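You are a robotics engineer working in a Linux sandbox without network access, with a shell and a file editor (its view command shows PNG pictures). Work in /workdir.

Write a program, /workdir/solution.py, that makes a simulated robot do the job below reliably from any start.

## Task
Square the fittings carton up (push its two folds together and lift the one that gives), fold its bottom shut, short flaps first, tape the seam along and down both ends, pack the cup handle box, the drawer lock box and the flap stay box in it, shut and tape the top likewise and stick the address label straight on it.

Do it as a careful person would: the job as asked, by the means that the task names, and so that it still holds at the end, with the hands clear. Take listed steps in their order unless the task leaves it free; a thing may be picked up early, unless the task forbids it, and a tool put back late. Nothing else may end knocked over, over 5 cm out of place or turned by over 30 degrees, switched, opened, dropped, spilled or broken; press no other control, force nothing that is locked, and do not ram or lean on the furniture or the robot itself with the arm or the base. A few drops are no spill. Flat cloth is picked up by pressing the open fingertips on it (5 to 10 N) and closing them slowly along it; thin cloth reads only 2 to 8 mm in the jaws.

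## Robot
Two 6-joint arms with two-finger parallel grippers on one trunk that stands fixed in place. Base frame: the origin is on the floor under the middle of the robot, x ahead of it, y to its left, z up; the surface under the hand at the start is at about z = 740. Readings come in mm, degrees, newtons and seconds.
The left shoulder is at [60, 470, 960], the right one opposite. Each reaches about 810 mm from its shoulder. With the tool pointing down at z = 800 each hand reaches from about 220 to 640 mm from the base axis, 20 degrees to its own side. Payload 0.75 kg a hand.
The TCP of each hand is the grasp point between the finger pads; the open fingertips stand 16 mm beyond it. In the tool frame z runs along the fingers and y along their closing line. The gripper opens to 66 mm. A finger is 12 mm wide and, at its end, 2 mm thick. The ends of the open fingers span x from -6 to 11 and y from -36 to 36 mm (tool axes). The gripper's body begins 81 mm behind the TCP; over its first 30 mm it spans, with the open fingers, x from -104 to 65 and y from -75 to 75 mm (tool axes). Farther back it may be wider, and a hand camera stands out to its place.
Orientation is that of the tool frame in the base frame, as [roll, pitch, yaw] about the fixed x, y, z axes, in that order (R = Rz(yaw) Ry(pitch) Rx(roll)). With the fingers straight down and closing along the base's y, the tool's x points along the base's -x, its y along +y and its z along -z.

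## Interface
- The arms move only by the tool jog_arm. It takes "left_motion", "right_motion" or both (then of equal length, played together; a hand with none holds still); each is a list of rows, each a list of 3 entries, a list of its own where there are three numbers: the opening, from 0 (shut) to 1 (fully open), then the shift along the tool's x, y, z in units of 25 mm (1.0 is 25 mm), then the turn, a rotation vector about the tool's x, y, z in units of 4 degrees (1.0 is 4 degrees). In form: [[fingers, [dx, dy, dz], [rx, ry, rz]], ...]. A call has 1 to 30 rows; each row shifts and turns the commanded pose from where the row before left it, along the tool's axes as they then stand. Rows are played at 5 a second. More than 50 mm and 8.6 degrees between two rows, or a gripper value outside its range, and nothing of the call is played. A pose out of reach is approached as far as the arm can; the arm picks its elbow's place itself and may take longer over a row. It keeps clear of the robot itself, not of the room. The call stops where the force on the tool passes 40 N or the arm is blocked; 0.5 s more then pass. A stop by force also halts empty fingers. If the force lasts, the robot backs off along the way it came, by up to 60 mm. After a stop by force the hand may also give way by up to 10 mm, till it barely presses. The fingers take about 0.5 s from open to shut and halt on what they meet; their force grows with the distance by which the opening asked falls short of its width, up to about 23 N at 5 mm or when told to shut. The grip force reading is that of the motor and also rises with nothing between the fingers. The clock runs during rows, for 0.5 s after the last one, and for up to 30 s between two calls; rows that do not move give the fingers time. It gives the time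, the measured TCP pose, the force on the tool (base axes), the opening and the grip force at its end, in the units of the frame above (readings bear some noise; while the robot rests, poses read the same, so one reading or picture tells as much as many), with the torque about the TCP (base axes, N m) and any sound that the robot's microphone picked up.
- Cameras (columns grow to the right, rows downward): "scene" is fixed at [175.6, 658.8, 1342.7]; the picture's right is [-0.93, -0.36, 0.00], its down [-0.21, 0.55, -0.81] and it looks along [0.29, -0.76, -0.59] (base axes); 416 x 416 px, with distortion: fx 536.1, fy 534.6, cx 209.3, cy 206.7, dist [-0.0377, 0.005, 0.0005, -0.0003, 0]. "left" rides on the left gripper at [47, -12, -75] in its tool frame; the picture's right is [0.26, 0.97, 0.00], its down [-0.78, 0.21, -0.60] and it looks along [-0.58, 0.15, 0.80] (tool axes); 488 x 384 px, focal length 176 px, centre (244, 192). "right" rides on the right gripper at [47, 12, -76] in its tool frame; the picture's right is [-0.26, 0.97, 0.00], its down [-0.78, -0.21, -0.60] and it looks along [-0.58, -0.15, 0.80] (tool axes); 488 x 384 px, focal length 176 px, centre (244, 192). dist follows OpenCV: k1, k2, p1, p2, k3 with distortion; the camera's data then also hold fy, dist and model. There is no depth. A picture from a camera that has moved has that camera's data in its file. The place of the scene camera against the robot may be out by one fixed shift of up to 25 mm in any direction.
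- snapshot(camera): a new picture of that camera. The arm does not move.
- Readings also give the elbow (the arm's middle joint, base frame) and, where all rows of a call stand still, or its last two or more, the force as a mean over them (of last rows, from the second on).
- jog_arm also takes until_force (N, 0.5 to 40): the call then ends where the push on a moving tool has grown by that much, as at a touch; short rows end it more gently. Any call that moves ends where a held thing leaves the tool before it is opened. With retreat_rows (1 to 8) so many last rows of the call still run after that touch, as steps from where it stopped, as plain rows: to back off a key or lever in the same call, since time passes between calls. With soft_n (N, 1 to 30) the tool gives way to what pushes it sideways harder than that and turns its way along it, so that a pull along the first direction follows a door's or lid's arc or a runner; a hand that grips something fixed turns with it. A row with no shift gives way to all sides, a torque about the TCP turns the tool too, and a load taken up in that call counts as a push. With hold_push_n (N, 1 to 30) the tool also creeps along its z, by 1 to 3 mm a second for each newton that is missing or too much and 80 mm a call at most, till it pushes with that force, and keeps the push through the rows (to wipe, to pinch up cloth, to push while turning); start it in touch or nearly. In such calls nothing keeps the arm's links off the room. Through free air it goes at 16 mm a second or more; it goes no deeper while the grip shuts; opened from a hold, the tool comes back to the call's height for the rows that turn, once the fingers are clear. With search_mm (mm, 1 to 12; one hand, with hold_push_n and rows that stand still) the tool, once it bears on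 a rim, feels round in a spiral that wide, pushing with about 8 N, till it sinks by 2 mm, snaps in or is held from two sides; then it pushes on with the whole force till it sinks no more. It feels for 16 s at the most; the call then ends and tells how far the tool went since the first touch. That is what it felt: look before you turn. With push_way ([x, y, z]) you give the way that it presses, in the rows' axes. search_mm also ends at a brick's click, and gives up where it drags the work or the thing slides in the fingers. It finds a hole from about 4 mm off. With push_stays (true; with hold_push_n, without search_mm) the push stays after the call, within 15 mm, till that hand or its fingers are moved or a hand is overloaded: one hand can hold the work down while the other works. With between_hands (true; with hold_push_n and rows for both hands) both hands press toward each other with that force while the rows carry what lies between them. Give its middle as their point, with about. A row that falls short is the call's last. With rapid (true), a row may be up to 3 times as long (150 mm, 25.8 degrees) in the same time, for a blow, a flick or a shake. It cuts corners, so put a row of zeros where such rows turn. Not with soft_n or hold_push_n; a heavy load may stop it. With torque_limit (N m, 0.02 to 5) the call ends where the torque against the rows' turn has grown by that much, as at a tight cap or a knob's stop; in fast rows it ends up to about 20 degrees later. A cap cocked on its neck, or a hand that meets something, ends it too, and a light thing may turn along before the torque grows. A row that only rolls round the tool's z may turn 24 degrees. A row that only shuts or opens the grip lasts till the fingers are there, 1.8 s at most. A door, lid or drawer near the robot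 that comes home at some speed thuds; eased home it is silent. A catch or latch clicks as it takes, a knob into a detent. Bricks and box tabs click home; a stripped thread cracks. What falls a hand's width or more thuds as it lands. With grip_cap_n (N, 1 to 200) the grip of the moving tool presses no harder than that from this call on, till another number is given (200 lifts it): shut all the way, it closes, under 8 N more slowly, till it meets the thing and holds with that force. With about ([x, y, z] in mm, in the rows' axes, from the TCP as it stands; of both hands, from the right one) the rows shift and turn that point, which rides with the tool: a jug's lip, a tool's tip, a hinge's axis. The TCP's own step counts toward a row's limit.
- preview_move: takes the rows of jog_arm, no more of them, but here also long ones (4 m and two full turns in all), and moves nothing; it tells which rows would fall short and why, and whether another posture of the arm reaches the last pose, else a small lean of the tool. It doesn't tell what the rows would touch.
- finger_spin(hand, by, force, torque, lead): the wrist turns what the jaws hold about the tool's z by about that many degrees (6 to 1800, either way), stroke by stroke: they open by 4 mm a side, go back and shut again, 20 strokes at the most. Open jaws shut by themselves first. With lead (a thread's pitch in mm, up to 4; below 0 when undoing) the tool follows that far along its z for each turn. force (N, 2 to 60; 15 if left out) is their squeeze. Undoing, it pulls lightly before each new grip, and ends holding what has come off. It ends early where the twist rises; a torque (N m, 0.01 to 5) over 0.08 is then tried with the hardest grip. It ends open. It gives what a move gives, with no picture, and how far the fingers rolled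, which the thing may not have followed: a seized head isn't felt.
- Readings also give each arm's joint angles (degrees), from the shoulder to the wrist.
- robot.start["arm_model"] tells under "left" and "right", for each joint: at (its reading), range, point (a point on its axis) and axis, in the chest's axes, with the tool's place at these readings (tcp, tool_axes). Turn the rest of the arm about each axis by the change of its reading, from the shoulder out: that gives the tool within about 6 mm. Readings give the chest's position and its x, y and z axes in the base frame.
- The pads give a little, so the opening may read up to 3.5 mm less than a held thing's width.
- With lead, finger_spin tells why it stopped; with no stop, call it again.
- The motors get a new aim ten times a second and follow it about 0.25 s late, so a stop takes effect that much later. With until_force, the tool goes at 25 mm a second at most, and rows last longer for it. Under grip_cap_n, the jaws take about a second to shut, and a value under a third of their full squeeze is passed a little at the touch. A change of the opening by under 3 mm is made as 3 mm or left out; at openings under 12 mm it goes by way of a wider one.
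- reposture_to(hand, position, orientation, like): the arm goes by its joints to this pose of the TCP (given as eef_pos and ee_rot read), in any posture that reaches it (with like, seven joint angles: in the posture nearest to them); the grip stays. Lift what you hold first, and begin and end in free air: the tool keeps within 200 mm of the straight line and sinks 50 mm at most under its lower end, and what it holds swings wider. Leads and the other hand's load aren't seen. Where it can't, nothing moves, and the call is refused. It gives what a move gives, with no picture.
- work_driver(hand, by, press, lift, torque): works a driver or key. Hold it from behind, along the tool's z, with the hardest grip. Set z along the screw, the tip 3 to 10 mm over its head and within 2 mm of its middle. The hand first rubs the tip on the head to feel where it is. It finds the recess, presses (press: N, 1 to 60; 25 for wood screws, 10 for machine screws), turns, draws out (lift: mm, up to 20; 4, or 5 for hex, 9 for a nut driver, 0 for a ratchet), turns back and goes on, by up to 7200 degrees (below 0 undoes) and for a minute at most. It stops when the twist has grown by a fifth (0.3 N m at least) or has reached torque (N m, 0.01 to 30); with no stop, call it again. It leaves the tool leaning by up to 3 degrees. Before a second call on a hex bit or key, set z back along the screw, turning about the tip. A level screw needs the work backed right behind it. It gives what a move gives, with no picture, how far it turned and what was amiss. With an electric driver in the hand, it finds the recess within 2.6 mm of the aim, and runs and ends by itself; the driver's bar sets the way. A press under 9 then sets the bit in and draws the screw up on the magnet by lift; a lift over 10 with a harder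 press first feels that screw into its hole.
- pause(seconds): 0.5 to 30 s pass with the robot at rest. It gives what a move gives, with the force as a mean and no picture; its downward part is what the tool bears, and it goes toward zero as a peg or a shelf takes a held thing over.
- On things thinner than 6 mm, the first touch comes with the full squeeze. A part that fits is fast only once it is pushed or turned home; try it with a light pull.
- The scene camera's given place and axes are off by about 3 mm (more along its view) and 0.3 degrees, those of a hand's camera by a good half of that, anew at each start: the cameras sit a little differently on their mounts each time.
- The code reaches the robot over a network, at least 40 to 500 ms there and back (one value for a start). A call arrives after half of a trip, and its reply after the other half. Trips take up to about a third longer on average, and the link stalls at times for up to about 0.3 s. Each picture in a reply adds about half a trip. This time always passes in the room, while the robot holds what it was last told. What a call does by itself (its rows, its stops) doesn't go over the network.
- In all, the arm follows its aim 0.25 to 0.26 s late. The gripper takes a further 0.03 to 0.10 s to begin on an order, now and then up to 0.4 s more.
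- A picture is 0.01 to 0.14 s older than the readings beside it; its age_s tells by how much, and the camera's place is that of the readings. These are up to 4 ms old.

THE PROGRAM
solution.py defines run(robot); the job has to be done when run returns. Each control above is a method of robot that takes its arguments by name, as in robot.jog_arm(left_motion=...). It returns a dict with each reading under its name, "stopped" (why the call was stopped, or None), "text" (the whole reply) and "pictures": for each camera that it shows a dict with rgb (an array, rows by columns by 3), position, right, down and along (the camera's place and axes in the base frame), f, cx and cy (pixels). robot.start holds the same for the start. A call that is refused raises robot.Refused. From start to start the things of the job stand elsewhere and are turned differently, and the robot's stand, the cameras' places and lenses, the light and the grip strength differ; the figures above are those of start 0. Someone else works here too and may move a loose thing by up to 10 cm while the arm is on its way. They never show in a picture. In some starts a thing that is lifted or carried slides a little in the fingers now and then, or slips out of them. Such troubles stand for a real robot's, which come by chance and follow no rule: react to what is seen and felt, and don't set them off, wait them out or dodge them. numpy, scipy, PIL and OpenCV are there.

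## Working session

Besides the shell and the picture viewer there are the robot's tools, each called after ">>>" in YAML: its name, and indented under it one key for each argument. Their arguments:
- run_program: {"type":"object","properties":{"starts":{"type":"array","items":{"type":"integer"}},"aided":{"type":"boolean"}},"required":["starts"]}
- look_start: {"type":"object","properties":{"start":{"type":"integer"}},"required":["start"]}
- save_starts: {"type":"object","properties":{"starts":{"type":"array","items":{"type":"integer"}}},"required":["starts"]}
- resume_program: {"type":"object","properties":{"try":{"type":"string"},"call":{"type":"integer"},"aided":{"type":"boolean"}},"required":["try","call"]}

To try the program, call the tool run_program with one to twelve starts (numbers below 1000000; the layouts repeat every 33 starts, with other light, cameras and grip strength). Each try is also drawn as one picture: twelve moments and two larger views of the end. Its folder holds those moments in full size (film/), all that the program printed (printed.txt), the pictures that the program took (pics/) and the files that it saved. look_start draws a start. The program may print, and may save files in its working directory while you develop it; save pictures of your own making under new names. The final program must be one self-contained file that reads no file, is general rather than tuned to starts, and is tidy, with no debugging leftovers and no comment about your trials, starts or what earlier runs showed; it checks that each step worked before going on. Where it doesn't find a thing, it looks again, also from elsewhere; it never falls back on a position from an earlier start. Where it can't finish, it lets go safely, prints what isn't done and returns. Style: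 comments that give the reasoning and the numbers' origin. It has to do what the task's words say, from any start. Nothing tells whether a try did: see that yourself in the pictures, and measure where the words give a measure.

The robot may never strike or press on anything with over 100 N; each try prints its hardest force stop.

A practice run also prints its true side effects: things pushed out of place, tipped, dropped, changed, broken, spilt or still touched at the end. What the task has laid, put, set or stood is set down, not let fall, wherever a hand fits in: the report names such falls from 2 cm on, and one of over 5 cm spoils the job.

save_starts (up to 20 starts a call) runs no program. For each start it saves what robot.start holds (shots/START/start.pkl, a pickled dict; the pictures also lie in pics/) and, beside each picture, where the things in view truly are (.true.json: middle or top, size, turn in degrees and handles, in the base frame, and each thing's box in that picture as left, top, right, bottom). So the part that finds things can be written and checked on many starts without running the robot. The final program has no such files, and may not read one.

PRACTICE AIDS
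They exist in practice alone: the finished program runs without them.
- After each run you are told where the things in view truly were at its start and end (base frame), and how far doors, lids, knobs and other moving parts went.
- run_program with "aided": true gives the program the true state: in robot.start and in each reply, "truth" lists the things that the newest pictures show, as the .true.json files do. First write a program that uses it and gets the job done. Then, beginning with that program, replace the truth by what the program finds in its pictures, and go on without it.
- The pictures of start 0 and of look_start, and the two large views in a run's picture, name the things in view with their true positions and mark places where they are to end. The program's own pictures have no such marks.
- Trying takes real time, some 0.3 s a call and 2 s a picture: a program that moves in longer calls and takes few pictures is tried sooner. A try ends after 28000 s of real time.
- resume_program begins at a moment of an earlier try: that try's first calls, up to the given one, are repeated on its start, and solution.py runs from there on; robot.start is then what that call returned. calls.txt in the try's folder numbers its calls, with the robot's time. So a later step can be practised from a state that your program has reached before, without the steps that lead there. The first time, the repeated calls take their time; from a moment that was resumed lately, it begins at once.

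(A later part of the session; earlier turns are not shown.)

```bash
cd /workdir; cat src/4_job.py
```

```text
# ---------------------------------------------------------------- the job

# Survey poses: the tips' place, the way and angle of the lean, and a roll about the fingers. Between
# them every joint turns widely, and both cameras see the leaflet, the boxes and the carton.
SURVEY = {"left": [((300, 230, 980), 0, -12, 0), ((400, 330, 970), -75, 40, 0), ((450, 150, 940), -100, 25, -30),
                   ((350, 30, 950), -10, 35, 0), ((300, 120, 1000), 30, 20, 20), ((430, 200, 1010), -30, -5, 0)],
          "right": [((300, -300, 980), 0, -12, 0), ((420, -470, 970), 60, 35, 0), ((470, -300, 950), 100, 25, 30),
                    ((340, -240, 950), 15, 35, 0), ((300, -400, 1000), -25, 15, -20), ((430, -480, 1010), 20, -5, 0)]}
REST = {"left": (310, 330, 1000.0), "right": (310, -450, 1000.0)}
DEPTH, OFF_MIDDLE = 25.0, 12.0   # the fingertips on a box: below its top, and from its middle when it is packed
PLATE = Block(60, 0, 0, 240, 1300, 150)   # the arms' base plate, with the 20 mm that the robot keeps from it


def gaze(target, way, tilt, far):
    """The fingers point at the target: the camera sees best along them."""
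    R = lean(heading(way), tilt)
    return Aim(target - R @ (20, 0, far), R, JAWS)


def reachable(arm, aims, room=5):
    aims = [aims] if isinstance(aims, Aim) else aims
    return any(arm.follow(q, aims[1:]) > room for q in arm.solve(*aims[0][:2]))


class Hands:
    """Ways of moving and looking that all the steps share."""

    plate = PLATE

    def __init__(self, robot):
        self.body = Body(robot)
        self.left, self.right = self.arms = self.body.arms
        self.move, self.rise = self.body.move, self.body.rise

    def both(self, pose, *stations):
        """The plan that takes each arm through pose(arm, *station) for each station."""
        return {arm: [pose(arm, *station) for station in stations] for arm in self.arms}

    def approach(self, plan, **options):
        """Through free air to the plan's first aims, and on through the rest, ready for exact work."""
        self.body.enter(plan)
        if any(len(aims) > 1 for aims in plan.values()):
            self.move(plan, **options)
        self.body.trim(*plan)

    def settle(self, arm):
        """In free air: friction leaves a hand up to 5 mm off its aim, which is asked for again till it is there."""
        for _ in range(3):
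            if size(self.body.lag(arm)) > 1.5:
                self.body.trim(arm)
                self.move({arm: arm.aim})

    def bear(self, plan, force):
        """From 9 mm above its aim each hand sinks till it presses with this force; gives how far above the aim
        that is. Fingertips that can't slide are stiff, 4 N for each mm, so no picture is exact enough for it."""
        free, heights = {arm: self.body.force(arm)[2] for arm in plan}, dict.fromkeys(plan, 9.0)
        for _ in range(14):
            self.move({arm: aim.moved(Z * heights[arm]) for arm, aim in plan.items()}, 8)
            missing = {arm: force - self.body.force(arm)[2] + free[arm] for arm in plan}
            if max(missing.values()) < 0:
                return heights
            for arm in plan:
                heights[arm] -= np.clip(missing[arm] / 3, 1.5, 4) * (missing[arm] >= 0)
        raise Hitch("there is nothing under the fingertips")

    def look(self, plan):
        self.body.enter(plan)
        return self.pictures(*plan)

    def vantage(self, arm, target, way, tilt, far=210):
        """The pose for a look at the target that comes nearest to this way and tilt."""
        for back, (swing, by) in product((0, 80, 160), sorted(product(range(-60, 61, 15), range(-20, 51, 10)), key=size)):
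            aim = gaze(target, way + swing, tilt + by, far + back)
            if reachable(arm, aim, 10):
                return aim
        raise Hitch(f"the {arm.name} hand can't get a look at {target.round()}")

    def pictures(self, *arms):
        return [self.body.picture(arm) for arm in arms]

    def grip(self, arm, gap=0):
        self.move({arm: arm.aim.opened(gap)}, rest=3)

    def rest(self, *arms):
        """Up, and out of the way of the other arm."""
        for arm in arms:
            self.rise(arm)
        self.body.enter({arm: Aim(np.array(REST[arm.name]), lean(X, 0), JAWS) for arm in arms})

    def withdraw(self):
        """After a hitch: lets go, and backs out along the fingers."""
        self.body.take_stock()
        for arm in self.arms:
            arm.load = 0.0, np.zeros(3)
            for way_out in (lambda: self.grip(arm, min(JAWS, self.body.gap(arm) + 25)),
                            lambda: self.move({arm: arm.aim.moved(Z * 15 - arm.aim.R[:, 2] * 50)}, mm=12),
                            lambda: self.rest(arm)):
                with suppress(Hitch):
                    way_out()

    def attempt(self, step, *arguments, tries=4):
        """Every step begins by looking, so after a hitch it can simply be begun again. The robot keeps off its
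        plate by its readings, which are out by a centimetre: where it objects, the plate is given more room."""
        for tries_left in range(tries - 1, -1, -1):
            try:
                return step(*arguments)
            except Hitch as hitch:
                print(f"{step.__name__.replace('_', ' ')}: {hitch}")
                self.plate = self.plate._replace(x=self.plate.x + 8) if "robot's body" in str(hitch) else PLATE
                self.withdraw()
                if not tries_left:
                    raise


class Bench(Hands):
    """What is known of the things on the table, and the handling of the small boxes."""

    kerb = 165   # boxes to the left of this leave the hands all the room that they can use; it gives way on a narrow table

    def survey(self):
        views = self.pictures(*self.arms)
        for poses in zip(SURVEY["left"], SURVEY["right"]):
            views += self.look({arm: Aim(np.array(p, float), lean(heading(way), tilt) @ turn(Z, roll))
                                for arm, (p, way, tilt, roll) in zip(self.arms, poses)})
        demand(calibrate(self.arms, views) > 40, "too little is to be seen to check the arms by")
        for arm in self.arms:
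            self.body.reckon(arm)
        self.near_edge, self.left_edge = find_table(views)
        self.feeder = find_feeder(views[::2], (self.near_edge + 120, 780), (-100, self.left_edge - 40))
        self.carton = find_flat_carton(views[1::2])
        self.gun = find_gun(views[1::2], self.carton)
        self.boxes = {colour: find_box(views[2::2], colour, self.screen) for colour in BOXES}

    @property
    def screen(self):
        """What is left out of a picture when a box is looked for: the feeder hides them, and the gun is red too."""
        return [*np.concatenate(feeder_shape(self.feeder[:3])), *(block.corners() for block in self.gun.blocks())]

    def sweep(self, arm):
        """Views of this arm's side of the table, for a thing that isn't where it was."""
        self.rest(*self.arms)
        return [view for p, way, tilt, roll in SURVEY[arm.name]
                for view in self.look({arm: Aim(np.array(p, float) + Z * 60, lean(heading(way), tilt) @ turn(Z, roll))})]

    def obstacles(self, *but):
        """All that stands on the table but the named things. The flat carton is in no hand's way."""
        label = Block(*self.feeder.at(-70)[:2], self.feeder.yaw, 28, 76, 76)
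        carton = [self.carton.block()] if self.carton.lower_shut and "carton" not in but else []
        return [self.feeder, label, *self.gun.blocks(), *carton] + [box for colour, box in self.boxes.items() if colour not in but]

    def clear(self, aims, *but):
        points = hand(aims)
        return all(thing.distance(points) > 4 for thing in [self.plate, *self.obstacles(*but)])

    def drag(self, routes, force=7):
        """Presses the shut fingertips on a thing's top and draws it along the routes."""
        self.approach({arm: [aims[0].moved(Z * 90), aims[0].moved(Z * 25)] for arm, aims in routes.items()})
        heights = self.bear({arm: aims[0] for arm, aims in routes.items()}, 4)
        self.move({arm: [aim._replace(push=force * (0.4 * unit(aims[-1].p - aims[0].p + 1e-3) - Z)).moved(Z * heights[arm]) for aim in aims]
                   for arm, aims in routes.items()}, 14, 5)
        self.move({arm: [Aim(arm.aim.p + Z * up, arm.aim.R) for up in (8, 90)] for arm in routes}, 20)

    def pressing(self, arm, places, top, but="carton", tilts=(15, 0, -20, 30, 45, 55)):
        """Aims for dragging through these places, leaning no more than need be; None if there are none."""
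        for tilt, swing in product(tilts, (0, 25, -25, 50, -50)):
            aims = [Aim(point(xy, top), lean(heading(bearing(point(xy, 0) - arm.shoulder) + swing), tilt), 0) for xy in places]
            if reachable(arm, [aims[0].moved(Z * 90), *aims, aims[-1].moved(Z * 90)]) and self.clear(aims, but):
                return aims
        return None

    # ---- boxes

    def grip_on(self, box, way, offset, tilt=0, slack=20):
        """Jaws across the box, `offset` from its middle along `way`."""
        way = heading(box.yaw + way)
        return Aim(point(box.at() + way * offset, TABLE + box.height - DEPTH), lean(way, tilt), min(JAWS, box.width + slack))

    def can_grip(self, aim, *gone):
        return self.clear([aim], *gone) and reachable(self.left, [aim.moved(Z * 120), aim])

    def grips(self, colour, box):
        return ((way, offset, tilt, slack) for slack, tilt, offset, way in product((20, 9), (0, 20, 35), (0, 20, -20), (0, 180))
                if self.can_grip(self.grip_on(box, way, offset, tilt, slack), colour))

    def packing_grips(self, colour, box, margin=0):
        """The ways in which it can be gripped for packing, when the carton stands by and the boxes before it are gone."""
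        gone = list(BOXES)[:list(BOXES).index(colour) + 1]
        carton = self.carton if self.carton.lower_shut else Carton(max(305, self.near_edge + 90), 10, 90, lower_shut=1)
        return [way for way in (0, 180) if self.can_grip(aim := self.grip_on(box, way, OFF_MIDDLE, 0, 20 + 2 * margin), *gone)
                and carton.block().distance(hand([aim])) > 4 + margin]

    def locate(self, colour):
        """Looks at a box from above its last place, and for it if it isn't there."""
        box = self.boxes[colour]
        views = self.look({self.left: self.vantage(self.left, box.at(), bearing(box.at() - self.left.shoulder), 10, 190)})
        try:
            self.boxes[colour] = find_box(views, colour, self.screen)
        except Hitch:
            self.boxes[colour] = find_box(self.sweep(self.left), colour, self.screen)

    def take(self, colour, *grip):
        """Grips a box, after a last look from just above it."""
        arm, box = self.left, self.boxes[colour]
        self.rise(arm, 880)
        self.approach({arm: [self.grip_on(box, *grip).moved(Z * up) for up in (120, 70)]})
        seen = self.boxes[colour] = find_box(self.pictures(arm), colour, self.screen, box)
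        demand(size(np.subtract(seen, box)[:3]) < 15, f"the {BOX_NAMES[colour]} has been moved")
        aim = self.grip_on(seen, *grip)
        self.approach({arm: aim.moved(Z * 32)}, mm=15)
        self.move({arm: aim}, mm=8, until_force=20)
        self.grip(arm)
        demand(abs(self.body.gap(arm) - box.width + 2) < 5, f"the {BOX_NAMES[colour]} isn't in the jaws")

    def parking(self, colour):
        """Places on the left of the table, clear of the hands' work on the carton. The nearest come first,
        but a row that is filled from the near edge on leaves the most room for the others."""
        box = self.boxes[colour]
        spots = [box._replace(x=x, y=y, yaw=yaw) for x in np.arange(260, 640, 15) for y in np.arange(155, 420, 15) for yaw in (0, 45, 90, 135)]
        spots.sort(key=lambda spot: size(np.subtract(spot, box)[:2]) + spot.x + abs(spot.yaw - 90) / 2)
        for self.kerb in range(self.kerb, 119, -15):
            if found := list(islice((spot for spot in spots if self.parked(colour, spot, 6)), 12)):
                return found
        return []

    def parked(self, colour, box, margin=0):
        """It lies beyond the kerb, can be gripped when its turn comes, and leaves room to grip those before it."""
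        rim, before = box.rim(), [self.boxes[other] for other in list(self.boxes)[:list(self.boxes).index(colour)]]
        return (rim[:, 1].min() > self.kerb + margin and box.y < self.left_edge - 25 - margin and box.x > self.near_edge + 25 + margin
                and all(thing.distance(rim) > 15 + 2 * margin for thing in self.obstacles(colour))
                and self.packing_grips(colour, box, margin)
                and all(box.distance(hand([self.grip_on(other, way, OFF_MIDDLE)])) > 4 + margin
                        for other in before if other.y > self.kerb for way in (0, 180)))

    def park(self, colour):
        """Sets a box aside. One that the fingers can't get round is first drawn out by its top."""
        self.locate(colour)
        for _ in range(5):
            box = self.boxes[colour]
            if self.parked(colour, box):
                return
            spots = self.parking(colour)
            demand(spots, f"there is no room for the {BOX_NAMES[colour]}")
            for spot, grip, by in product(spots, self.grips(colour, box), (0, 180)):
                spot = spot._replace(yaw=spot.yaw + by)
                start, end = self.grip_on(box, *grip), self.grip_on(spot, *grip)
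                passed = [thing.height for thing in self.obstacles(colour)
                          if thing.distance(np.linspace(box.at(), spot.at(), 12)) < 70]
                route = [aim.moved(Z * up).opened(0) for aim, up in zip((start, start, end, end), (0, *[max(passed, default=12) + 15] * 2, 12))]
                passing = [Aim(*between(*route[1:3], share), box.width) for share in np.linspace(0, 1, 7)]
                if self.can_grip(end, colour) and self.clear(passing, colour) and reachable(self.left, [start.moved(Z * 120), *route]):
                    self.take(colour, *grip)
                    self.boxes[colour] = box._replace(x=(box.x + spot.x) / 2, y=(box.y + spot.y) / 2)
                    self.move({self.left: route[1:]}, mm=25, holding=box.width)
                    self.move({self.left: end.opened(0)}, mm=5, rest=0)
                    self.grip(self.left, end.gap)
                    self.move({self.left: end.moved(Z * 90)}, mm=20)
                    self.boxes[colour] = spot
                    self.boxes[colour] = find_box(self.pictures(self.left), colour, self.screen, spot)
                    break
            else:
                self.draw_out(colour)
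        demand(self.parked(colour, self.boxes[colour]), f"the {BOX_NAMES[colour]} is still in the way")

    def draw_out(self, colour):
        """Either hand draws it to the nearest place where the left one can grip it, if need be pushing the carton."""
        box = self.boxes[colour]
        for avoided, far, way, arm in product(([self.carton.block()], []), (40, 80, 120, 160), range(0, 360, 20), self.arms):
            places = np.linspace(box.at(), box.at() + far * heading(way), 5)
            goal, swept = box._replace(x=places[-1, 0], y=places[-1, 1]), np.concatenate([box.rim() + place - box.at() for place in places[1:]])
            if (goal.x > self.near_edge + 20 and goal.y < self.left_edge - 30
                    and all(thing.distance(swept) > 3 for thing in self.obstacles(colour) + avoided)
                    and len(list(islice(self.grips(colour, goal), 4))) == 4
                    and (aims := self.pressing(arm, places - 8 * heading(way), TABLE + box.height, colour))):
                self.rest(*self.arms)
                self.drag({arm: aims}, 8)
                self.boxes[colour] = goal
                self.rest(self.right)
                return self.locate(colour)
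        raise Hitch(f"the {BOX_NAMES[colour]} can't be got at")

    def clear_the_way(self):
        for colour in sorted(self.boxes, key=lambda colour: size(self.boxes[colour].at() - (250, 300, TABLE))):
            if not self.parked(colour, self.boxes[colour]):
                with suppress(Hitch):   # then the work on the carton has to go round it
                    self.attempt(self.park, colour)
```

```bash
cd /workdir; cat src/7_run.py; cat fresh.py; cat dev.py; cat build.sh rs.sh sm.sh
```

```text
# The short flaps swing down to 55 from the carton's middle, so two boxes lie side by side within that, and the
# third on top of them. For each: how far along the carton it is lowered and where it is then pushed to, how far
# across it the fingertips are, the height of what it rests on, and the hand's tilt, which lifts its housing
# over the long flap. The box is let go with its lower end on the floor.
PACKING = {"red": (27, 27, 32, 747, 25), "blue": (-30, -19, 32, 747, 25), "green": (0, 0, 15, 787, 8)}


class Job(Taper):
    taped = labelled = False
    centrings = 0

    def __init__(self, robot):
        super().__init__(robot)
        self.boxes, self.carton = {}, None

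    def stowing(self, carton, colour):
        box, (first, last, across, floor, tilt) = self.boxes[colour], PACKING[colour]
        height = floor + (box.length / 2 + OFF_MIDDLE) * sin(tilt) + (box.height - DEPTH) * cos(tilt)

        def at(along, up=0, gap=0):   # rolled so that the fingers' rail stays between the short flaps
            R = turn(carton.n, (along - last) / 4) @ lean(carton.n, 25 if up > 100 else tilt)
            return Aim(point(carton.middle + along * carton.u + across * carton.n, height + up), R, gap)

        above, free = at(first, 985 - height), box.width + 8
        return [({self.left: aims}, mm) for aims, mm in (
            ([Aim(above.p + 220 * carton.u, lean(heading(-40), 0), 0), above], 30), ([at(first, 45)], 15), ([at(first, 8)], 6),
            ([at(first, 2), at(last), at(last, -6), at(last, -6)], 4), ([at(last, -6, free)] * 3, 6), ([at(last, 985 - height, free)], 20))]

    def look_inside(self, colour):
        """The box, if it is in the carton. Both short flaps show from above, which places the carton best along its length."""
        carton, arm = self.carton, self.left
        self.rest(self.right)
        self.rise(arm, 944)
        views = self.look({arm: self.vantage(arm, carton.middle, bearing(carton.n), 5, 150)})
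        self.carton = carton.put(carton.middle + carton.u * ((find_carton(views, carton).middle - carton.middle) @ carton.u), carton.yaw)
        with suppress(Hitch):
            box = find_box(views, colour, self.screen, floor=PACKING[colour][3])
            return box if carton.block().distance(box.at()) == 0 else None

    def stow(self, colour):
        arm = self.left
        self.rest(arm)
        self.locate(colour)
        if not self.packing_grips(colour, self.boxes[colour]):
            self.park(colour)
        box, script = self.boxes[colour], self.stowing(self.carton, colour)
        self.body.enter({self.right: self.vantage(self.right, self.carton.middle, 90, 45, 350)})
        self.take(colour, min(self.packing_grips(colour, box), key=lambda way: abs(wrap(box.yaw + way + 20))), OFF_MIDDLE)
        grip, (outside, above), self.guesses = arm.aim, script[0][0][arm], (self.carton,)
        try:
            self.move({arm: [grip.moved(Z * 90), outside, above]}, 30, holding=box.width)
            self.body.trim(arm)
            tips, axes = self.body.pose(arm)
            held = tips + (CORNERS * (box.length + 20, box.width, box.height) + (OFF_MIDDLE, 0, box.height / 2 - DEPTH)) @ axes.T
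            self.check_carton(self.pictures(*self.arms), [held])
            for plan, mm in script[1:3]:
                self.move(plan, mm, holding=box.width)
                self.settle(arm)
        except Hitch:
            if self.body.gap(arm) > box.width - 9:
                self.rise(arm, 985)
                self.move({arm: [outside, grip.moved(Z * 90), grip.moved(Z * 15)]}, 25)
                self.move({arm: grip}, 5)
            raise
        self.perform(script[3:])

    def centre(self, box):
        """The top box has 8 mm to spare from either short flap: it is gripped again and moved to the middle."""
        arm, carton = self.left, self.carton
        way = heading(carton.yaw - 90 + wrap(box.yaw - carton.yaw + 90, 180))
        grip = Aim(box.at(z=765 + box.height) + way * (22 - (box.at() - carton.middle) @ carton.n), lean(way, 15), JAWS)
        goal = Aim(point(carton.middle + 22 * carton.n, grip.p[2]), lean(carton.n, 15), 0)
        self.guesses = (carton,)
        self.approach({arm: [grip.moved(Z * 140), grip.moved(Z * 30)]}, mm=15)
        self.move({arm: grip}, 8)
        self.grip(arm)
        self.move({arm: [grip.moved(Z * 6).opened(0), goal.moved(Z * 6)]}, 4)
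        self.settle(arm)
        self.move({arm: [goal, *[goal.opened(JAWS)] * 3]}, 4)
        self.move({arm: goal.moved(Z * 140).opened(JAWS)}, 20)

    def pack(self):
        colour = next(iter(self.boxes))
        if self.in_place([*(partial(self.stowing, colour=other) for other in self.boxes), self.folding_short], (305, -20), 90):
            box, carton = self.look_inside(colour), self.carton
            if not box:
                self.stow(colour)
            elif colour == "green" and 3.5 < abs((box.at() - carton.middle) @ carton.u) < 25 and self.centrings < 3:
                self.centrings += 1
                self.centre(box)
            else:
                del self.boxes[colour]

    def peeling(self, pitch, side):
        way = heading(self.feeder.yaw)
        end = self.feeder.at(-83, 0, 815)
        return [({self.left: [pinch(end + along * way + up * Z, way, tilt, gap, side) for along, up, tilt, gap in stations]}, mm) for stations, mm in (
            ([(-60, 70, pitch + 10, 26), (-25, 10, pitch, 26)], 35), ([(-10, 0, pitch, 26), (14, -1, pitch, 26)], 8),
            ([(14, -1, pitch, 0)] * 4, 8), ([(-15, 5, pitch, 0)], 5), ([(-50, 50, pitch, 0), (-70, 130, 30, 0)], 8))]

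    def labelling(self, carton, side):
        way = -carton.u
        end = carton.top + 33 * carton.n + 57 * way

        def lay(angle, up=0, gap=0, back=0):
            return pinch(end - way * (100 * cos(angle) + back) + Z * (100 * sin(angle) + up), way, 50, gap, side)

        def dab(along, up, force=0, gap=0):
            return Aim(end - along * way + up * Z, lean(heading(carton.yaw - 35), 35), gap, -force * Z)

        return [({self.left: [lay(60, 50), lay(60, 30)], self.right: [dab(-70, 90), dab(-50, 60)]}, 35),
                ({self.left: [lay(angle) for angle in (60, 48, 30, 15, 7)]}, 6),
                ({self.right: [dab(15, 28), dab(15, 12), dab(15, 2)]}, 10),
                ({self.left: [lay(7, 0, 13)] * 3 + [lay(7, 2, 13, 35)]}, 4),
                ({self.left: [lay(7, 80, 13, 90)]}, 30),
                # Pressed down point by point, for rubbing would drag the carton along.
                ({self.right: [dab(*station, gap) for gap, alongs in ((0, (15, 45, 75, 105)), (40, range(96, 17, -13))) for along in alongs
                               for station in ((along, 12, 0), (along, 3, 6), (along, 3, 6), (along, 12, 0))]}, 10),
                ({self.right: [dab(0, 90)]}, 30)]

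    def peels(self):
        """The pitches and sides from which the left hand can take the label, and the room that it needs for each."""
        routes = {(pitch, side): route(self.peeling(pitch, side), self.left) for pitch in (20, 27, 35, 42) for side in (1, -1)}
        return {way: hand(aims) for room in (15, 3) for way, aims in routes.items()
                if reachable(self.left, aims, room) and self.plate.distance(hand(aims)) > 4}

    def see_feeder(self):
        arm, feeder = self.left, self.feeder
        self.rest(*self.arms)
        views = self.look({arm: self.vantage(arm, feeder.at(-40, 0, 815), feeder.yaw, 15, 150)})
        self.feeder = find_feeder(views, (feeder.x - 110, feeder.x + 110), (feeder.y - 110, feeder.y + 110))
        return label_on_feeder(views[0], self.feeder)

    def peel(self, pitch, side):
        arm, script = self.left, self.peeling(pitch, side)
        self.body.enter({arm: route(script, arm)})
        self.approach(script[0][0], mm=20)
        self.perform(script[1:])

    def offer(self, side):
        """Brings the label over the carton. It can't be put down meanwhile, so after a hitch the hand keeps hold of it."""
        for _ in range(4):
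            with suppress(Hitch):
                script = self.labelling(self.carton, side)
                self.body.enter({arm: route(script, arm) for arm in self.arms})
                self.approach(script[0][0])
                views = self.pictures(*self.arms)
                held = self.left.aim.p + (CORNERS * (100, 70, 130) + 55 * Z) @ self.left.aim.R.T
                if still_there(views, self.carton, [held]):
                    return script
                self.carton = find_carton(views, self.carton, behind=[held])
            self.rise(self.left)
        raise Hitch("the label can't be brought over the carton")

    def stick(self, side):
        script, self.guesses = self.offer(side), (self.carton,)
        self.perform(script[1:2])
        *above, touch = script[2][0][self.right]
        self.approach({self.right: above}, mm=10)
        self.perform(shifted(script[3:], {self.right: Z * self.bear({self.right: touch}, 4)[self.right]}))

    def label(self):
        if not self.see_feeder():
            raise Failure("the address label is lost")
        peels = self.peels()

        def way_past(carton):
            return next((way for way, swept in peels.items() if carton.block().distance(swept) > 8
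                         and self.fits(self.labelling(carton, way[1]))), None)

        if way_past(self.carton) or self.in_place([lambda carton: way_past(carton) and self.labelling(carton, way_past(carton)[1])], (340, -150), 120):
            pitch, side = way_past(self.carton)
            self.peel(pitch, side)
            self.stick(side)
            carton = self.see(behind=[self.carton.top + CORNERS * (170, 130, 2) @ turn(Z, self.carton.yaw).T])
            skew = label_skew(self.views, carton)
            if abs(skew) > 5:
                print(f"The label is {abs(skew):.0f} degrees off straight.")
            self.labelled = True

    def put_gun_back(self):
        self.rest(*self.arms)
        self.shift_gun(self.gun_home)
        self.rest(self.right)

    def next_step(self):
        """What the carton, as it is seen, needs next."""
        carton, self.grasp = self.see(), self.usual_grasp
        if carton.lying:
            self.taped, self.creased, self.strips = False, False, 0
            return self.square if carton.shear < 70 else self.roll
        if carton.lower_shut and self.boxes:
            return self.pack
        if carton.short < 45 or not self.creased:
            return self.true_up if abs(carton.shear - 90) > 7 else self.fold_short_flaps
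        if min(carton.long_left, carton.long_right) < 20:
            return self.fold_long_flaps
        self.taped = self.taped or self.is_taped()
        if not self.taped:
            return self.tape
        if not carton.lower_shut:
            return self.roll
        return None if self.labelled else self.label

    def undone(self):
        if not (self.carton and self.carton.lower_shut):
            yield "squaring, shutting and taping the carton's bottom"
        yield from (f"packing the {BOX_NAMES[colour]}" for colour in self.boxes or (() if self.carton else BOXES))
        if not (self.carton and self.carton.lower_shut and self.taped):
            yield "shutting and taping the top"
        yield "putting the tape gun back" if self.labelled else "the label"

    def prepare(self):
        self.attempt(self.survey)
        self.clear_the_way()
        if self.gun.y > STAND.y + 20:
            self.rest(*self.arms)
            self.attempt(self.shift_gun, STAND)
        self.rest(*self.arms)
        self.guesses = (self.carton,)

    def finish(self):
        for _ in range(60):
            step = self.attempt(self.next_step)
            if not step:
                return self.attempt(self.put_gun_back)
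            with suppress(Hitch):
                self.attempt(step, tries=1)
                self.plate = PLATE
        raise Hitch("too many steps have gone wrong")


def pinch(p, way, pitch, gap, side):
    """The fingers point along `way` and down by the pitch, one above the other."""
    return Aim(p, frame(way * cos(pitch) - Z * sin(pitch), side * np.cross(Z, way)), gap)


def run(robot):
    job = Job(robot)
    try:
        job.prepare()
        job.finish()
    except (Hitch, Failure) as trouble:
        job.withdraw()
        print(f"Stopped, for {trouble}. Not done: {', '.join(job.undone())}.")
import sys; sys.path.insert(0,'/workdir')
import dev
def run(robot): dev.run(robot,maxh=4)
"""development harness around core.py: logs calls, pictures, truth; checkpoints for resume"""
import sys,os,pickle,glob,traceback,time
sys.path.insert(0,'/workdir')
import numpy as np, cv2, core
np.set_printoptions(precision=1,suppress=True,linewidth=160)
LOG=None; TAP=None
def say(*a):
    global LOG
    if LOG is None: LOG=open('log.txt','w',buffering=1)
    print(*a,file=LOG)
class Tap:
    def __init__(s,robot,n=0):
        global TAP; TAP=s
        s.robot=robot; s.start=robot.start; s.Refused=robot.Refused; s.n=n; s.truth={}; s.fresh={}; s.out=open('calls.pkl','wb'); s.note('start',{},s.start); s.body=None
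        os.makedirs('my',exist_ok=True)
    def note(s,name,k,r):
        s.fresh={t['name']:t for t in r.get('truth') or []}; s.truth.update(s.fresh)
        pickle.dump((s.n,name,k,r),s.out); s.out.flush()
    def __getattr__(s,name):
        def f(**k):
            try: r=getattr(s.robot,name)(**k)
            except s.Refused as e: say('   REFUSED',name,e); raise
            s.n+=1; s.note(name,k,r)
            if name=='snapshot': cv2.imwrite(f"my/{s.n:03d}_{k['camera']}.png",r['pictures'][k['camera']]['rgb'][:,:,::-1])
            if r.get('stopped'): say('   STOP',r['stopped'][:110])
            for key in r:
                if 'out of reach' in key or key=='heard': say('  ',key[:24],r[key])
            return r
        return f
def line(b,arms,tag=''):
    r=b.reply
    say(f"#{TAP.n} {tag}t{r['clock']:.0f}",' | '.join(f"{a.name[0]} {a.aim.p.round().astype(int)} e{b.lag(a).round().astype(int)} F{np.round(r.get(a.name+'_mean force',r[a.name+'_wrist_force'])).astype(int)} o{b.gap(a):.0f}" for a in arms))
_move=core.Body.move
def move(s,plan,*a,**k):
    try: return _move(s,plan,*a,**k)
    finally: line(s,list(plan))
core.Body.move=move
def load(run):
    d=run if os.path.isdir(run) else glob.glob(f'/workdir/runs/{run}*')[0]; f=open(d+'/calls.pkl','rb'); L=[]
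    while True:
        try: L.append(pickle.load(f))
        except EOFError: return L

# ---- job harness
def tstate():
    o=[]
    if not TAP: return ""
    for n,t in sorted(TAP.fresh.items()):
        if 'now' in t: o.append(n.replace('fittings carton ','').replace(' flap','').replace(' bottom','B').replace(' top','T').replace(' wall','W')+'=%g'%round(t['now']))
    t=TAP.fresh.get('fittings carton inside')
    return (f"in{np.round(t['top']).astype(int)} {t['yaw']:.0f} " if t else '')+' '.join(x for x in o if not x.endswith(('=0','=-0')))
def logged(name,extra=None):
    f=getattr(core,name)
    def g(*a,**k):
        try: r=f(*a,**k)
        except core.Hitch as e: say('  ',name,'FAILED',e,AGREE[-1:]); overlay(name); raise
        say('  ',name,np.round(np.array(r,float),1),extra(a,r) if extra else ''); overlay(name); return r
    setattr(core,name,g)
def tr(n):
    t=TAP and TAP.truth.get(n); return f"true {t['handles'][0] if 'handles' in t else t['centre']} {t['yaw']} {t.get('tilt')}" if t else ''
AGREE=[]
_ag=core.Match.agreement
LASTM=[]
def ag(s,n): r=_ag(s,n); AGREE.append(r); LASTM[:]=[s,n]; return r
def overlay(name):
    if not LASTM or not TAP: return
    m,n=LASTM; ims=[]
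    for v,l in list(zip(m.views,m.layers))[:4]:
        a=v.rgb[:,:,::-1].copy(); cv2.drawContours(a,cv2.findContours(v.outline(*m.shape(n)),cv2.RETR_LIST,cv2.CHAIN_APPROX_NONE)[0],-1,(0,255,0),1)
        ims.append(np.vstack([a[::1],cv2.cvtColor(((l+1)*127).astype(np.uint8),cv2.COLOR_GRAY2BGR)]))
    cv2.imwrite(f'my/ov_{TAP.n:03d}_{name}.jpg',np.hstack(ims)); LASTM.clear()
core.Match.agreement=ag
REF=[]
_rf=core.Match.refine
def rf(s,g,*a,**k): r=_rf(s,g,*a,**k); REF.append((r-np.array(g,float))[:3].round(1)); return r
core.Match.refine=rf
last=lambda:'agree %.2f '%AGREE[-1]
logged('find_carton',lambda a,r:last()+tstate()); logged('find_box',lambda a,r:last()+a[1]+' '+tr(core.BOX_NAMES[a[1]])); logged('find_gun',lambda a,r:last()+tr('red tape gun'))
logged('find_feeder',lambda a,r:last()+tr('label feeder')); logged('find_table'); logged('calibrate'); logged('still_there',lambda a,r:last()+str(REF[-1]))
_fg=core.find_grasp
def fg(*a):
    try: r=_fg(*a)
    except core.Hitch: say('   find_grasp FAILED',AGREE[-1:]); overlay('grasp'); raise
    R=a[2]@r[1].T; say('   find_grasp',r[0].round(1),core.rotation_vector(r[1]@core.Taper.usual_grasp[1].T).round(1),last(),'handle',(a[1]-R@r[0]).round(),tr('red tape gun')); overlay('grasp'); return r
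core.find_grasp=fg
for n in ('label_skew','label_on_feeder','tape_seen'):
    if hasattr(core,n): logged(n,lambda a,r,n=n:(last() if AGREE else '')+tr('address label' if 'label' in n else 'red tape gun'))
def checkpoint(job,tag):
    b=job.body; r=b.robot; b.robot=None; reply=b.reply; b.reply={k:v for k,v in reply.items() if k!='pictures'}; views=job.__dict__.pop('views',None)
    os.makedirs('cp',exist_ok=True); pickle.dump(job,open(f'cp/{TAP.n}.pkl','wb')); b.robot=r; job.views=views
    say(f'== CP {TAP.n} {tag} t{reply["clock"]:.0f}')
_next=core.Job.next_step; SEEN=[]
def next_step(s):
    checkpoint(s,''); r=_next(s); say('== STEP',r and r.__name__)
    SEEN.append(r and r.__name__)
    if r and (r.__name__ in STOP or TAP.n>LIMIT or SEEN[-20:]==[r.__name__]*20): raise SystemExit
    return r
next_step.__name__='next_step'; core.Job.next_step=next_step
_wd=core.Hands.withdraw; HITCHES=[]
def withdraw(s):
    say('== HITCH',repr(sys.exc_info()[1])); HITCHES.append(1)
    if len(HITCHES)>MAXH: raise SystemExit
    _wd(s)
core.Hands.withdraw=withdraw
STOP=(); LIMIT=10**6; MAXH=3
def run(robot,resume=None,stop=(),maxh=3,limit=10**6,then=None):
    global STOP,MAXH,LIMIT; STOP,MAXH,LIMIT=stop,maxh,limit
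    try:
        if resume:
            job=pickle.load(open(glob.glob(f'/workdir/runs/{resume[0]}*/cp/{resume[1]}.pkl')[0],'rb')); job.body.robot=Tap(robot,resume[1]); job.rise=job.body.rise
            job.gun,job.gun_home=(g._replace(lie=0) if g and g[3]==1 else g for g in (job.gun,job.gun_home))
            then(job) if then else job.finish()
        else: core.run(Tap(robot))
    except SystemExit: say('== stopped')
    except Exception: say(traceback.format_exc()[-600:])
#!/bin/bash
cd /workdir; cat src/[0-9]_*.py > core.py; python3 -m py_compile core.py
#!/bin/bash
# rs.sh run call [extra args] : make solution.py resume
cd /workdir; ./build.sh; cat > solution.py <<F
import sys; sys.path.insert(0,'/workdir')
import dev
def run(robot): dev.run(robot,resume=('$1',$2),${3:-maxh=0})
F
#!/bin/bash
# sm.sh run... : one-line step history + hitches
for r in "$@"; do for d in $(ls -d /workdir/runs/${r}*); do echo "$(basename $d): $(grep '^== \(CP\|STEP\|HITCH\|stopped\)\|Traceback\|Error' $d/log.txt | sed -E "s/== CP ([0-9]+).*/\1/; s/== STEP /:/; s/== HITCH Hitch\((.*)\)/ !!\1 /; s/fold_//; s/_flaps//" | cut -c1-120 | tr '\n' ' ' | sed 's/ :/:/g')"; done; done
```

```bash
cd /workdir; cat src/5_carton.py
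```

```text
TOUCH = 746.0   # leaning fingertips touch the table at this height
TAPING_PLACE = (355, -132), 140   # in the middle of the places where the wrists have room for the whole strip


def route(script, arm):
    return [aim for plan, _ in script for aim in plan.get(arm, ())]


def shifted(script, by):
    return [({arm: [aim.moved(by.get(arm, 0)) for aim in aims] for arm, aims in plan.items()}, mm) for plan, mm in script]


class Folder(Bench):
    """Moving and folding the carton. A script is a list of (plan, mm a row): its first plan leads through
    free air to just short of the carton. Scripts depend on the carton's place alone, so they also serve to
    find a place where the hands can do them."""

    guesses = ()      # the states that the carton may be in, if it has been touched since it was last seen
    creased = False   # whether the upper short flaps have been creased
    holder = None     # the hand that must hold its short flap down
    alarms = 0
    shifts = 0        # how often it has been moved for the step in hand

    def see(self, behind=()):
        """Looks at the carton from both ends."""
        if self.guesses:
            block = self.guesses[0].block()
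            target, way = block.at(z=TABLE + max(block.height - 70, 0)), np.clip(wrap(block.yaw - 100, 180) + 100, 70, 135)
            self.views = self.look({arm: self.vantage(arm, target, way + 90 + 90 * arm.side, 40) for arm in self.arms})
            self.carton, self.guesses = find_carton(self.views, *self.guesses, behind=behind), ()
        return self.carton

    def fits(self, script, *arms):
        return script and all(self.clear(aims, "carton") and reachable(arm, aims, 4) for arm in arms or self.arms if (aims := route(script, arm)))

    def suits(self, carton, *scripts):
        """It stands with its middle well on the table but short of the leaflet at the back, touches nothing,
        and the hands can do these scripts."""
        rim = carton.block().rim()
        return (self.near_edge + (65 if carton.lying else 80) < carton.x < max(self.near_edge + 140, 410)
                and all(thing.distance(rim) > 8 for thing in self.obstacles("carton"))
                and all(self.fits(script(carton)) for script in scripts))

    def place_for(self, scripts, xy, yaw):
        """The place nearest to xy that suits, if possible with 8 mm to spare, which is how well the carton can be set down.
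        The scripts after the first only save moving it again: they are given up if there is no room for all."""
        @cache
        def suits(dx, dy, by):
            return self.suits(self.carton.put(np.add(xy, (dx, dy)), yaw + by), *scripts)

        places = sorted(product(range(-64, 121, 8), range(-200, 161, 8), (0, 8, -8)), key=lambda place: size(np.multiply(place, (1, 1, 8))))
        for spare, (dx, dy, by) in product((8, 0), places):
            if all(suits(dx + a * spare, dy + b * spare, by) for a, b in ((0, 0), (1, 0), (-1, 0), (0, 1), (0, -1))):
                return self.carton.put(np.add(xy, (dx, dy)), yaw + by)
        demand(scripts[1:], "there is no room to work on the carton")
        return self.place_for(scripts[:-1], xy, yaw)

    def in_place(self, scripts, xy, yaw):
        """Whether the carton lies well for these scripts. If not, it is moved towards a place where it does."""
        carton = self.carton
        shifts, self.shifts = self.shifts, 0
        if abs(wrap(carton.yaw - yaw)) < 12 and self.suits(carton, *scripts):
            return True
        shut = bool(carton.long_left + carton.long_right > 20)
        goal = self.place_for(scripts + [lambda there: self.sliding(there, there)] * shut, xy, carton.yaw + wrap(yaw - carton.yaw))
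        if size(np.subtract(goal, carton)[:3] * (1, 1, 2)) < 4 * shifts:   # it comes no nearer than this
            return True
        self.shifts = shifts + 1
        if carton.shear < 60:
            self.drag_carton(goal)
        elif carton.lying:
            scripts = [self.carrying(carton, goal, (90, 90) if carton.lower_shut else (-90, -90), (0, 0), 25 * Z + off * carton.n)
                       for off in (0, 18, -18, 34)]
            self.work(next(filter(self.fits, scripts), scripts[-1]), goal)
        elif shut:
            self.slide(goal)
        else:
            self.work(self.towing(carton, goal), goal)
        return False

    def begin(self, script, *outcomes):
        """Goes to the beginning of a script and makes sure that the carton is still there."""
        plan = script[0][0]
        self.rest(*(arm for arm in self.arms if arm not in plan))
        self.guesses = (self.carton,)
        self.body.enter({arm: route(script, arm) for arm in plan})
        self.approach(plan)
        self.check_carton(self.pictures(*plan))
        self.guesses = *outcomes, self.carton

    def check_carton(self, views, behind=()):
        """From close by and half hidden it may seem to be a centimetre off, so each alarm in a row is harder to raise."""
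        self.alarms += 1
        demand(still_there(views, self.carton, behind, 4 + 8 * self.alarms), "the carton has been moved")
        self.alarms = 0

    def perform(self, script, **options):
        for plan, mm in script:
            self.move(plan, mm, 5, **options)

    def work(self, script, *outcomes):
        self.begin(script, *outcomes)
        self.perform(script[1:])

    # ---- moving it

    def drag_carton(self, goal):
        """The flat carton is drawn by its top. Two hands turn it by 50 degrees at a time;
        if the left one can't reach, the right one fetches it."""
        carton, by = self.carton, np.clip(goal.yaw - self.carton.yaw, -50, 50)
        top, goal = TABLE + 10, goal._replace(yaw=carton.yaw + by)
        middles = {share: carton.towards(goal, share).middle for share in np.linspace(0, 1, 5)}
        routes = {arm: self.pressing(arm, [middle + 100 * arm.side * heading(90 + by * (share - 0.5)) for share, middle in middles.items()],
                                     top, tilts=(30, 45, 55, 15)) for arm in self.arms}
        if not all(routes.values()):
            routes, goal = {self.right: self.pressing(self.right, middles.values(), top)}, goal._replace(yaw=carton.yaw)
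            demand(routes[self.right], "the carton is out of reach")
        self.begin([({arm: [aims[0].moved(Z * 90)] for arm, aims in routes.items()}, 35)], goal)
        self.drag(routes, 5)

    def sliding(self, carton, goal):
        """With its long flaps folded it has no handle: the fingers stand astride two opposite corners."""
        def corner(arm, share, out=0, up=0):
            there, (tilt, camera_up) = carton.towards(goal, share), leans[arm]
            reach = (there.u * LONG + diagonal * SHORT * heading(there.yaw - there.shear)) * arm.side / 2
            return Aim(there.middle + reach + unit(reach) * (out - 11) + Z * (up - 10), lean(-unit(reach), tilt, camera_up), 30)

        for diagonal in (1, -1):
            options = {arm: product((40, 25, 55), (False, True)) for arm in self.arms}
            leans = {arm: next(options[arm]) for arm in self.arms}
            while all(leans.values()):
                script = [(self.both(corner, (0, 22, 130), (0, 22)), 30), (self.both(corner, (0,)), 8),
                          (self.both(corner, *zip(np.linspace(0, 1, 7)[1:])), 12), (self.both(corner, (1, 22)), 12),
                          (self.both(corner, (1, 22, 130)), 35)]
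                unfit = [arm for arm in self.arms if not self.fits(script, arm)]
                if not unfit:
                    return script
                leans.update({arm: next(options[arm], None) for arm in unfit})
        return None

    def slide(self, goal):
        """In one go, or else to a stage from which the hands can take it on by its other corners."""
        stages = [self.carton.towards(goal._replace(x=goal.x + out / share), share) for out in (0, 15, 30) for share in (1, 0.6, 0.3, 0.05)]
        scripts = [(stage, script) for stage in stages if self.suits(stage) and (script := self.sliding(self.carton, stage))]
        demand(scripts, "the carton's corners are out of reach")
        stage, script = next(((stage, script) for stage, script in scripts if self.sliding(stage, goal)), scripts[0])
        self.work(script, stage)

    def towing(self, carton, goal):
        """The right hand pinches the near long flap. That turns an open carton without shearing it."""
        def pinch(share, up, gap):
            there = carton.towards(goal, share)
            return Aim(there.top - there.n * 77 + Z * (42 + up), lean(there.u, tilt), gap)

        for tilt in (0, 15, 30):
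            script = [({self.right: [pinch(*station) for station in stations]}, mm) for stations, mm in (
                ([(0, 75, 40), (0, 45, 40)], 35), ([(0, 0, 40)], 15), ([(0, 0, 0)] * 3, 15),
                ([(share, 0.5, 0) for share in np.linspace(0, 1, 7)[1:]], 15), ([(1, 0, 33)] * 3, 15), ([(1, 70, 33)], 30))]
            if self.fits(script):
                break
        return script

    def carrying(self, carton, goal, rolls, lifts, hold):
        """The open fingertips of both hands clamp the short walls, `hold` off their middle, and carry the carton
        or roll it about the line between them, just clear of the table. The hands come in `lifts` off the level;
        from about 15 degrees on they hold far less well."""
        corners = np.concatenate(carton.parts()) - carton.middle - hold
        end = goal.middle + turn(Z, goal.yaw - carton.yaw) @ turn(carton.u, rolls[1] - rolls[0]) @ hold

        def clamp(arm, share, up, apart, force=0):
            roll, lift = (a + (b - a) * share for a, b in (rolls, lifts))
            u, lowest = carton.towards(goal, share).u, (corners @ turn(carton.u, roll - rolls[0])[2]).min()
            p = point((carton.middle + hold) * (1 - share) + end * share, TABLE - lowest + up)
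            return Aim(p + u * arm.side * apart, turn(u, roll) @ lean(-u * arm.side, 90 - lift), JAWS, -u * arm.side * force)

        return [(self.both(clamp, (0, 80, 150), (0, 0, 135)), 35),
                (self.both(clamp, (0, 0, 116), (0, 0, 112, 15)), 8),
                (self.both(clamp, *((share, 12, 112, 15) for share in np.linspace(0, 1, 7))), 12),
                (self.both(clamp, (1, 0, 112, 15)), 6),
                (self.both(clamp, (1, 0, 112), (1, 0, 140)), 10),
                (self.both(clamp, (1, 110, 170)), 35)]

    def rolled(self, carton):
        """A quarter turn: the tube onto its top flaps, and once its bottom is taped, back and over onto that."""
        if carton.lying:
            return carton._replace(lying=0, shear=90, yaw=90)
        return Carton(carton.x, carton.y, 90, lying=1, lower_shut=1)

    def rolling(self, carton, goal=None):
        """Fingertips spread along the 150 mm of the walls hold the open tube square; across them, it would fold up.
        When it lies it is held high, for the fingers' rail then stands on end."""
        hold = carton.lying * (25 * Z + 20 * carton.lower_shut * carton.n)
        first = -90 if carton.lying and not carton.lower_shut else 90
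        return self.carrying(carton, goal or self.rolled(carton), (first, 0), (0, 12), hold)

    def roll(self):
        if self.in_place([self.rolling], (320, -165), 90):
            carton, rolled = self.carton, self.rolled(self.carton)
            # As it is stood up, it is also taken as far as can be towards the middle, where the flaps are folded.
            goals = [rolled.put((max(315, self.near_edge + 92), y), 90) for y in np.arange(-40, carton.y, -20) if carton.lying]
            goal = next((goal for goal in goals if self.suits(goal) and self.fits(self.rolling(carton, goal))), rolled)
            self.work(self.rolling(carton, goal), goal)

    # ---- squaring it

    def squaring(self, carton):
        """The left fingertips hold one fold on the table, the right ones push against the other and lift it.
        The creases spring back by 45 degrees, so the walls are bent on to their stop at 135: the hands keep
        squeezing the two folds together while the carton rocks up on the fold between them."""
        u, first = carton.u, max(carton.shear - 5, 0)
        held = point(carton, TOUCH + 1.5) + u * (112 + 75 * cos(carton.shear))
        pivot = point(held - u * 222, 744)

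        def press(arm, angle, inwards, up=0):
            if arm is self.left:
                return Aim(held - u * min(inwards if angle == first else 10, 10) + Z * up, lean(-u, 48), JAWS)
            return Aim(pivot + Z * (max(151 * sin(angle), 3.5) + up) + u * (inwards - 151 * cos(angle)), lean(u, 40), JAWS)

        def squeeze(arm, angle, rocked, lift, inwards=3, up=0):
            wall, foot = Z * sin(angle - rocked) - u * cos(angle - rocked), pivot - 12 * u - Z
            folds = foot + 222 * (u * cos(rocked) + Z * sin(rocked)) + 7 * wall, foot + 150 * wall
            along = unit(folds[1] - folds[0]) * inwards
            if arm is self.left:
                R = lean(-u, 90 - lift)
                return Aim(folds[0] + along + 6 * R[:, 0] + Z * up, R, JAWS)
            return Aim(folds[1] - along + Z * up / 3, lean(u, 40 + 0.7 * rocked), JAWS)

        lifting = ((10, 20), (20, 20), (30, 20), (40, 15), (50, 5), (70, 0), (85, 0), (97, 0))
        return [(self.both(press, (first, -14, 120), (first, -14, 25)), 35),
                (self.both(press, (first, -14)), 8),
                (self.both(press, (first, 10)), 5),
                (self.both(press, *(station for station in lifting if station[0] > first)), 8),
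                (self.both(squeeze, (104, 6, 33), (112, 12, 22), (122, 17, 12), (132, 21, 6), (137, 22, 5, 8)), 7),
                (self.both(squeeze, (125, 15, 14), (112, 7, 28), (100, 1, 38), (90, 0, 40, 0), (84, 0, 40, -10)), 7),
                (self.both(squeeze, (84, 0, 40, -55, 150)), 35)]

    def square(self):
        def opened(carton, shear=83):
            return carton.put(point(carton, 0) + carton.u * (75 * (cos(carton.shear) - cos(shear)) - 12), carton.yaw)._replace(shear=shear)

        def rolling(carton):   # even if it has wandered 12 mm towards the robot
            return self.rolling(opened(carton._replace(x=carton.x - 12)))

        if self.in_place([self.squaring, rolling], (335, -230), 90):
            script = self.squaring(self.carton)
            self.begin(script, opened(self.carton), opened(self.carton, 35))
            if self.carton.shear < 15:
                # The folds are only 7 mm thick, so the fingertips feel for the table.
                # Then they keep just off it: leaning as they do, they would dig in.
                self.bear({arm: aims[0] for arm, aims in script[1][0].items()}, 3)
                script = shifted(script, {arm: Z * (self.body.pose(arm)[0][2] - TOUCH) for arm in self.arms})
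                self.approach({arm: [aims[0].moved(Z * 8), aims[0].moved(Z)] for arm, aims in script[1][0].items()}, mm=5)
            self.perform(script[2:] if self.carton.shear < 15 else script[1:])

    def truing(self, carton):
        """Fingers astride the two sharp corners of the standing tube push these together, 12 degrees past square."""
        def corner(arm, off, out=0, up=0):
            diagonal = carton.u * (LONG + SHORT * sin(off)) + carton.n * SHORT * cos(off) * (1 if carton.shear < 90 else -1)
            way = unit(diagonal) * arm.side
            return Aim(carton.middle + way * (size(diagonal) / 2 - 10 + out) + Z * (28 + up), lean(-way, 62), 30)

        off = abs(carton.shear - 90)
        return [(self.both(corner, (off, 50, 90), (off, 35)), 35),
                (self.both(corner, (off,), (-12,), (0, 10)), 6),
                (self.both(corner, (0, 35), (0, 60, 100)), 30)]

    def true_up(self):
        if self.in_place([self.truing], (345, -150), 120 if self.carton.shear < 90 else 60):
            self.work(self.truing(self.carton), self.carton._replace(shear=90))

    # ---- folding the flaps

    def folding_short(self, carton):
        """Each hand's inner finger folds a short flap in. A flap springs back to about half the angle that it was
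        bent to, so the jaws then straddle the wall and pinch the flap against it: from 165 degrees it ends level."""
        def straddle(arm, out, up, gap=56, tilt=0, push=np.zeros(2)):
            way = carton.u * arm.side
            R = turn(np.cross(Z, way), tilt)
            return Aim(carton.middle + way * out + Z * (HINGE_SHORT + up) + R @ way * gap / 2, R @ lean(carton.n, 0), gap,
                       -way * push[0] - Z * push[1])

        def fold(arm, angle):
            far, face = 50 - angle / 8, np.array([cos(angle), sin(angle)])
            return straddle(arm, *(111 - far * sin(angle), far * cos(angle)) + 4 * face, 56, 18 - angle / 7, 3 * face)

        return [(self.both(straddle, (160, 110, 56, 18), (140, 55, 56, 18)), 35),
                (self.both(straddle, (121, 50, 56, 18)), 10),
                (self.both(fold, *zip(range(15, 91, 15))), 10),
                (self.both(straddle, (71, -10), (71, -33)), 8),
                (self.both(straddle, (86, -33, 30), *[(99, -33, 14)] * 3), 4),
                (self.both(straddle, (71, -33), (71, -33), (71, 37), (100, 110, 56, 20)), 10)]

    def fold_short_flaps(self):
        if self.in_place([self.folding_short], (325, -60), 90):
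            script = self.folding_short(self.carton)
            self.begin(script, self.carton._replace(short=88))
            self.perform(script[1:-1])
            # A box in its way keeps a flap from being creased far enough: then the jaws stay wider.
            widest = max(self.arms, key=self.body.gap)
            self.holder = widest if self.body.gap(widest) > 18 else None
            self.perform(script[-1:])
            self.creased = True

    def folding_long(self, carton):
        """Both long flaps at once, so that the pushes cancel: they take 7 N each, and the carton weighs about 1 N.
        But a short flap that stands over 8 degrees high jams them. Then one hand holds that flap level, and the
        carton with it, while the other folds a long flap over it and holds that for the second one."""
        holder, other = self.holder, self.arms[self.holder is self.left]

        def on_flap(arm, angle, force, far, off=4):
            out = carton.n * arm.side
            way, face = Z * cos(angle) - out * sin(angle), out * cos(angle) + Z * sin(angle)
            return Aim(carton.middle + Z * HINGE_LONG + out * 77 + way * far + face * (off + angle / 30), lean(-Y * arm.side, 45), 0, -face * force)

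        def fold(arms, *stations):
            return {arm: [on_flap(arm, *station) for station in stations] for arm in arms}

        def folding(*arms):
            return [(fold(arms, (angle, 7.5 * min(angle / 12, 1), 64 - angle / 10)), 6) for angle in (0, 10, 18, 27, 38, 50, 63, 77, 90)]

        def hold(*stations):
            return {holder: [Aim(carton.middle + (80 * carton.u + 25 * carton.n) * holder.side + Z * (HINGE_SHORT + 2 + up),
                                 lean(-carton.u * holder.side, 25), 0, -force * Z) for up, force in stations]}

        ready = (0, 0, 125, 30), (0, 0, 62, 30)
        leaving = fold(self.arms, (90, 5, 55), (75, 4, 55), (60, 2, 55), (40, 0, 55, 8), (30, 0, 70, 40)), 10
        if not holder:
            return [(fold(self.arms, *ready), 35), *folding(*self.arms), leaving]
        return [(hold((110, 0), (45, 0)) | fold([other], *ready), 35), (hold((15, 0), (0, 18)), 6),
                *folding(other), (fold([other], (90, 18, 55)), 6),
                (hold((0, 0), (110, 0)), 20), (fold([holder], *ready), 35), *folding(holder), leaving]

    def fold_long_flaps(self):
        """The carton is first turned to where it will be taped, for with these flaps folded it is harder to move."""
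        if self.in_place([self.folding_long, self.taping], *TAPING_PLACE):
            script, n, extra = self.folding_long(self.carton), self.carton.n, 0.0
            self.begin(script, self.carton._replace(long_left=47, long_right=47))
            for plan, mm in script[1:]:
                self.move({arm: [aim._replace(push=aim.push - n * extra * (arm is self.left) * (aim.push @ n < -1)) for aim in aims]
                           for arm, aims in plan.items()}, mm)
                # The left arm is pushed across its first joint, which is soft: it adds 0.14 N for each mm that it trails.
                extra += 0.14 * self.body.lag(self.left) @ n * (self.left.aim.push @ n < -1)
                self.creased = abs(self.body.force(self.right) @ n) < 18
                demand(self.creased, "the long flaps jam on the short ones")
```

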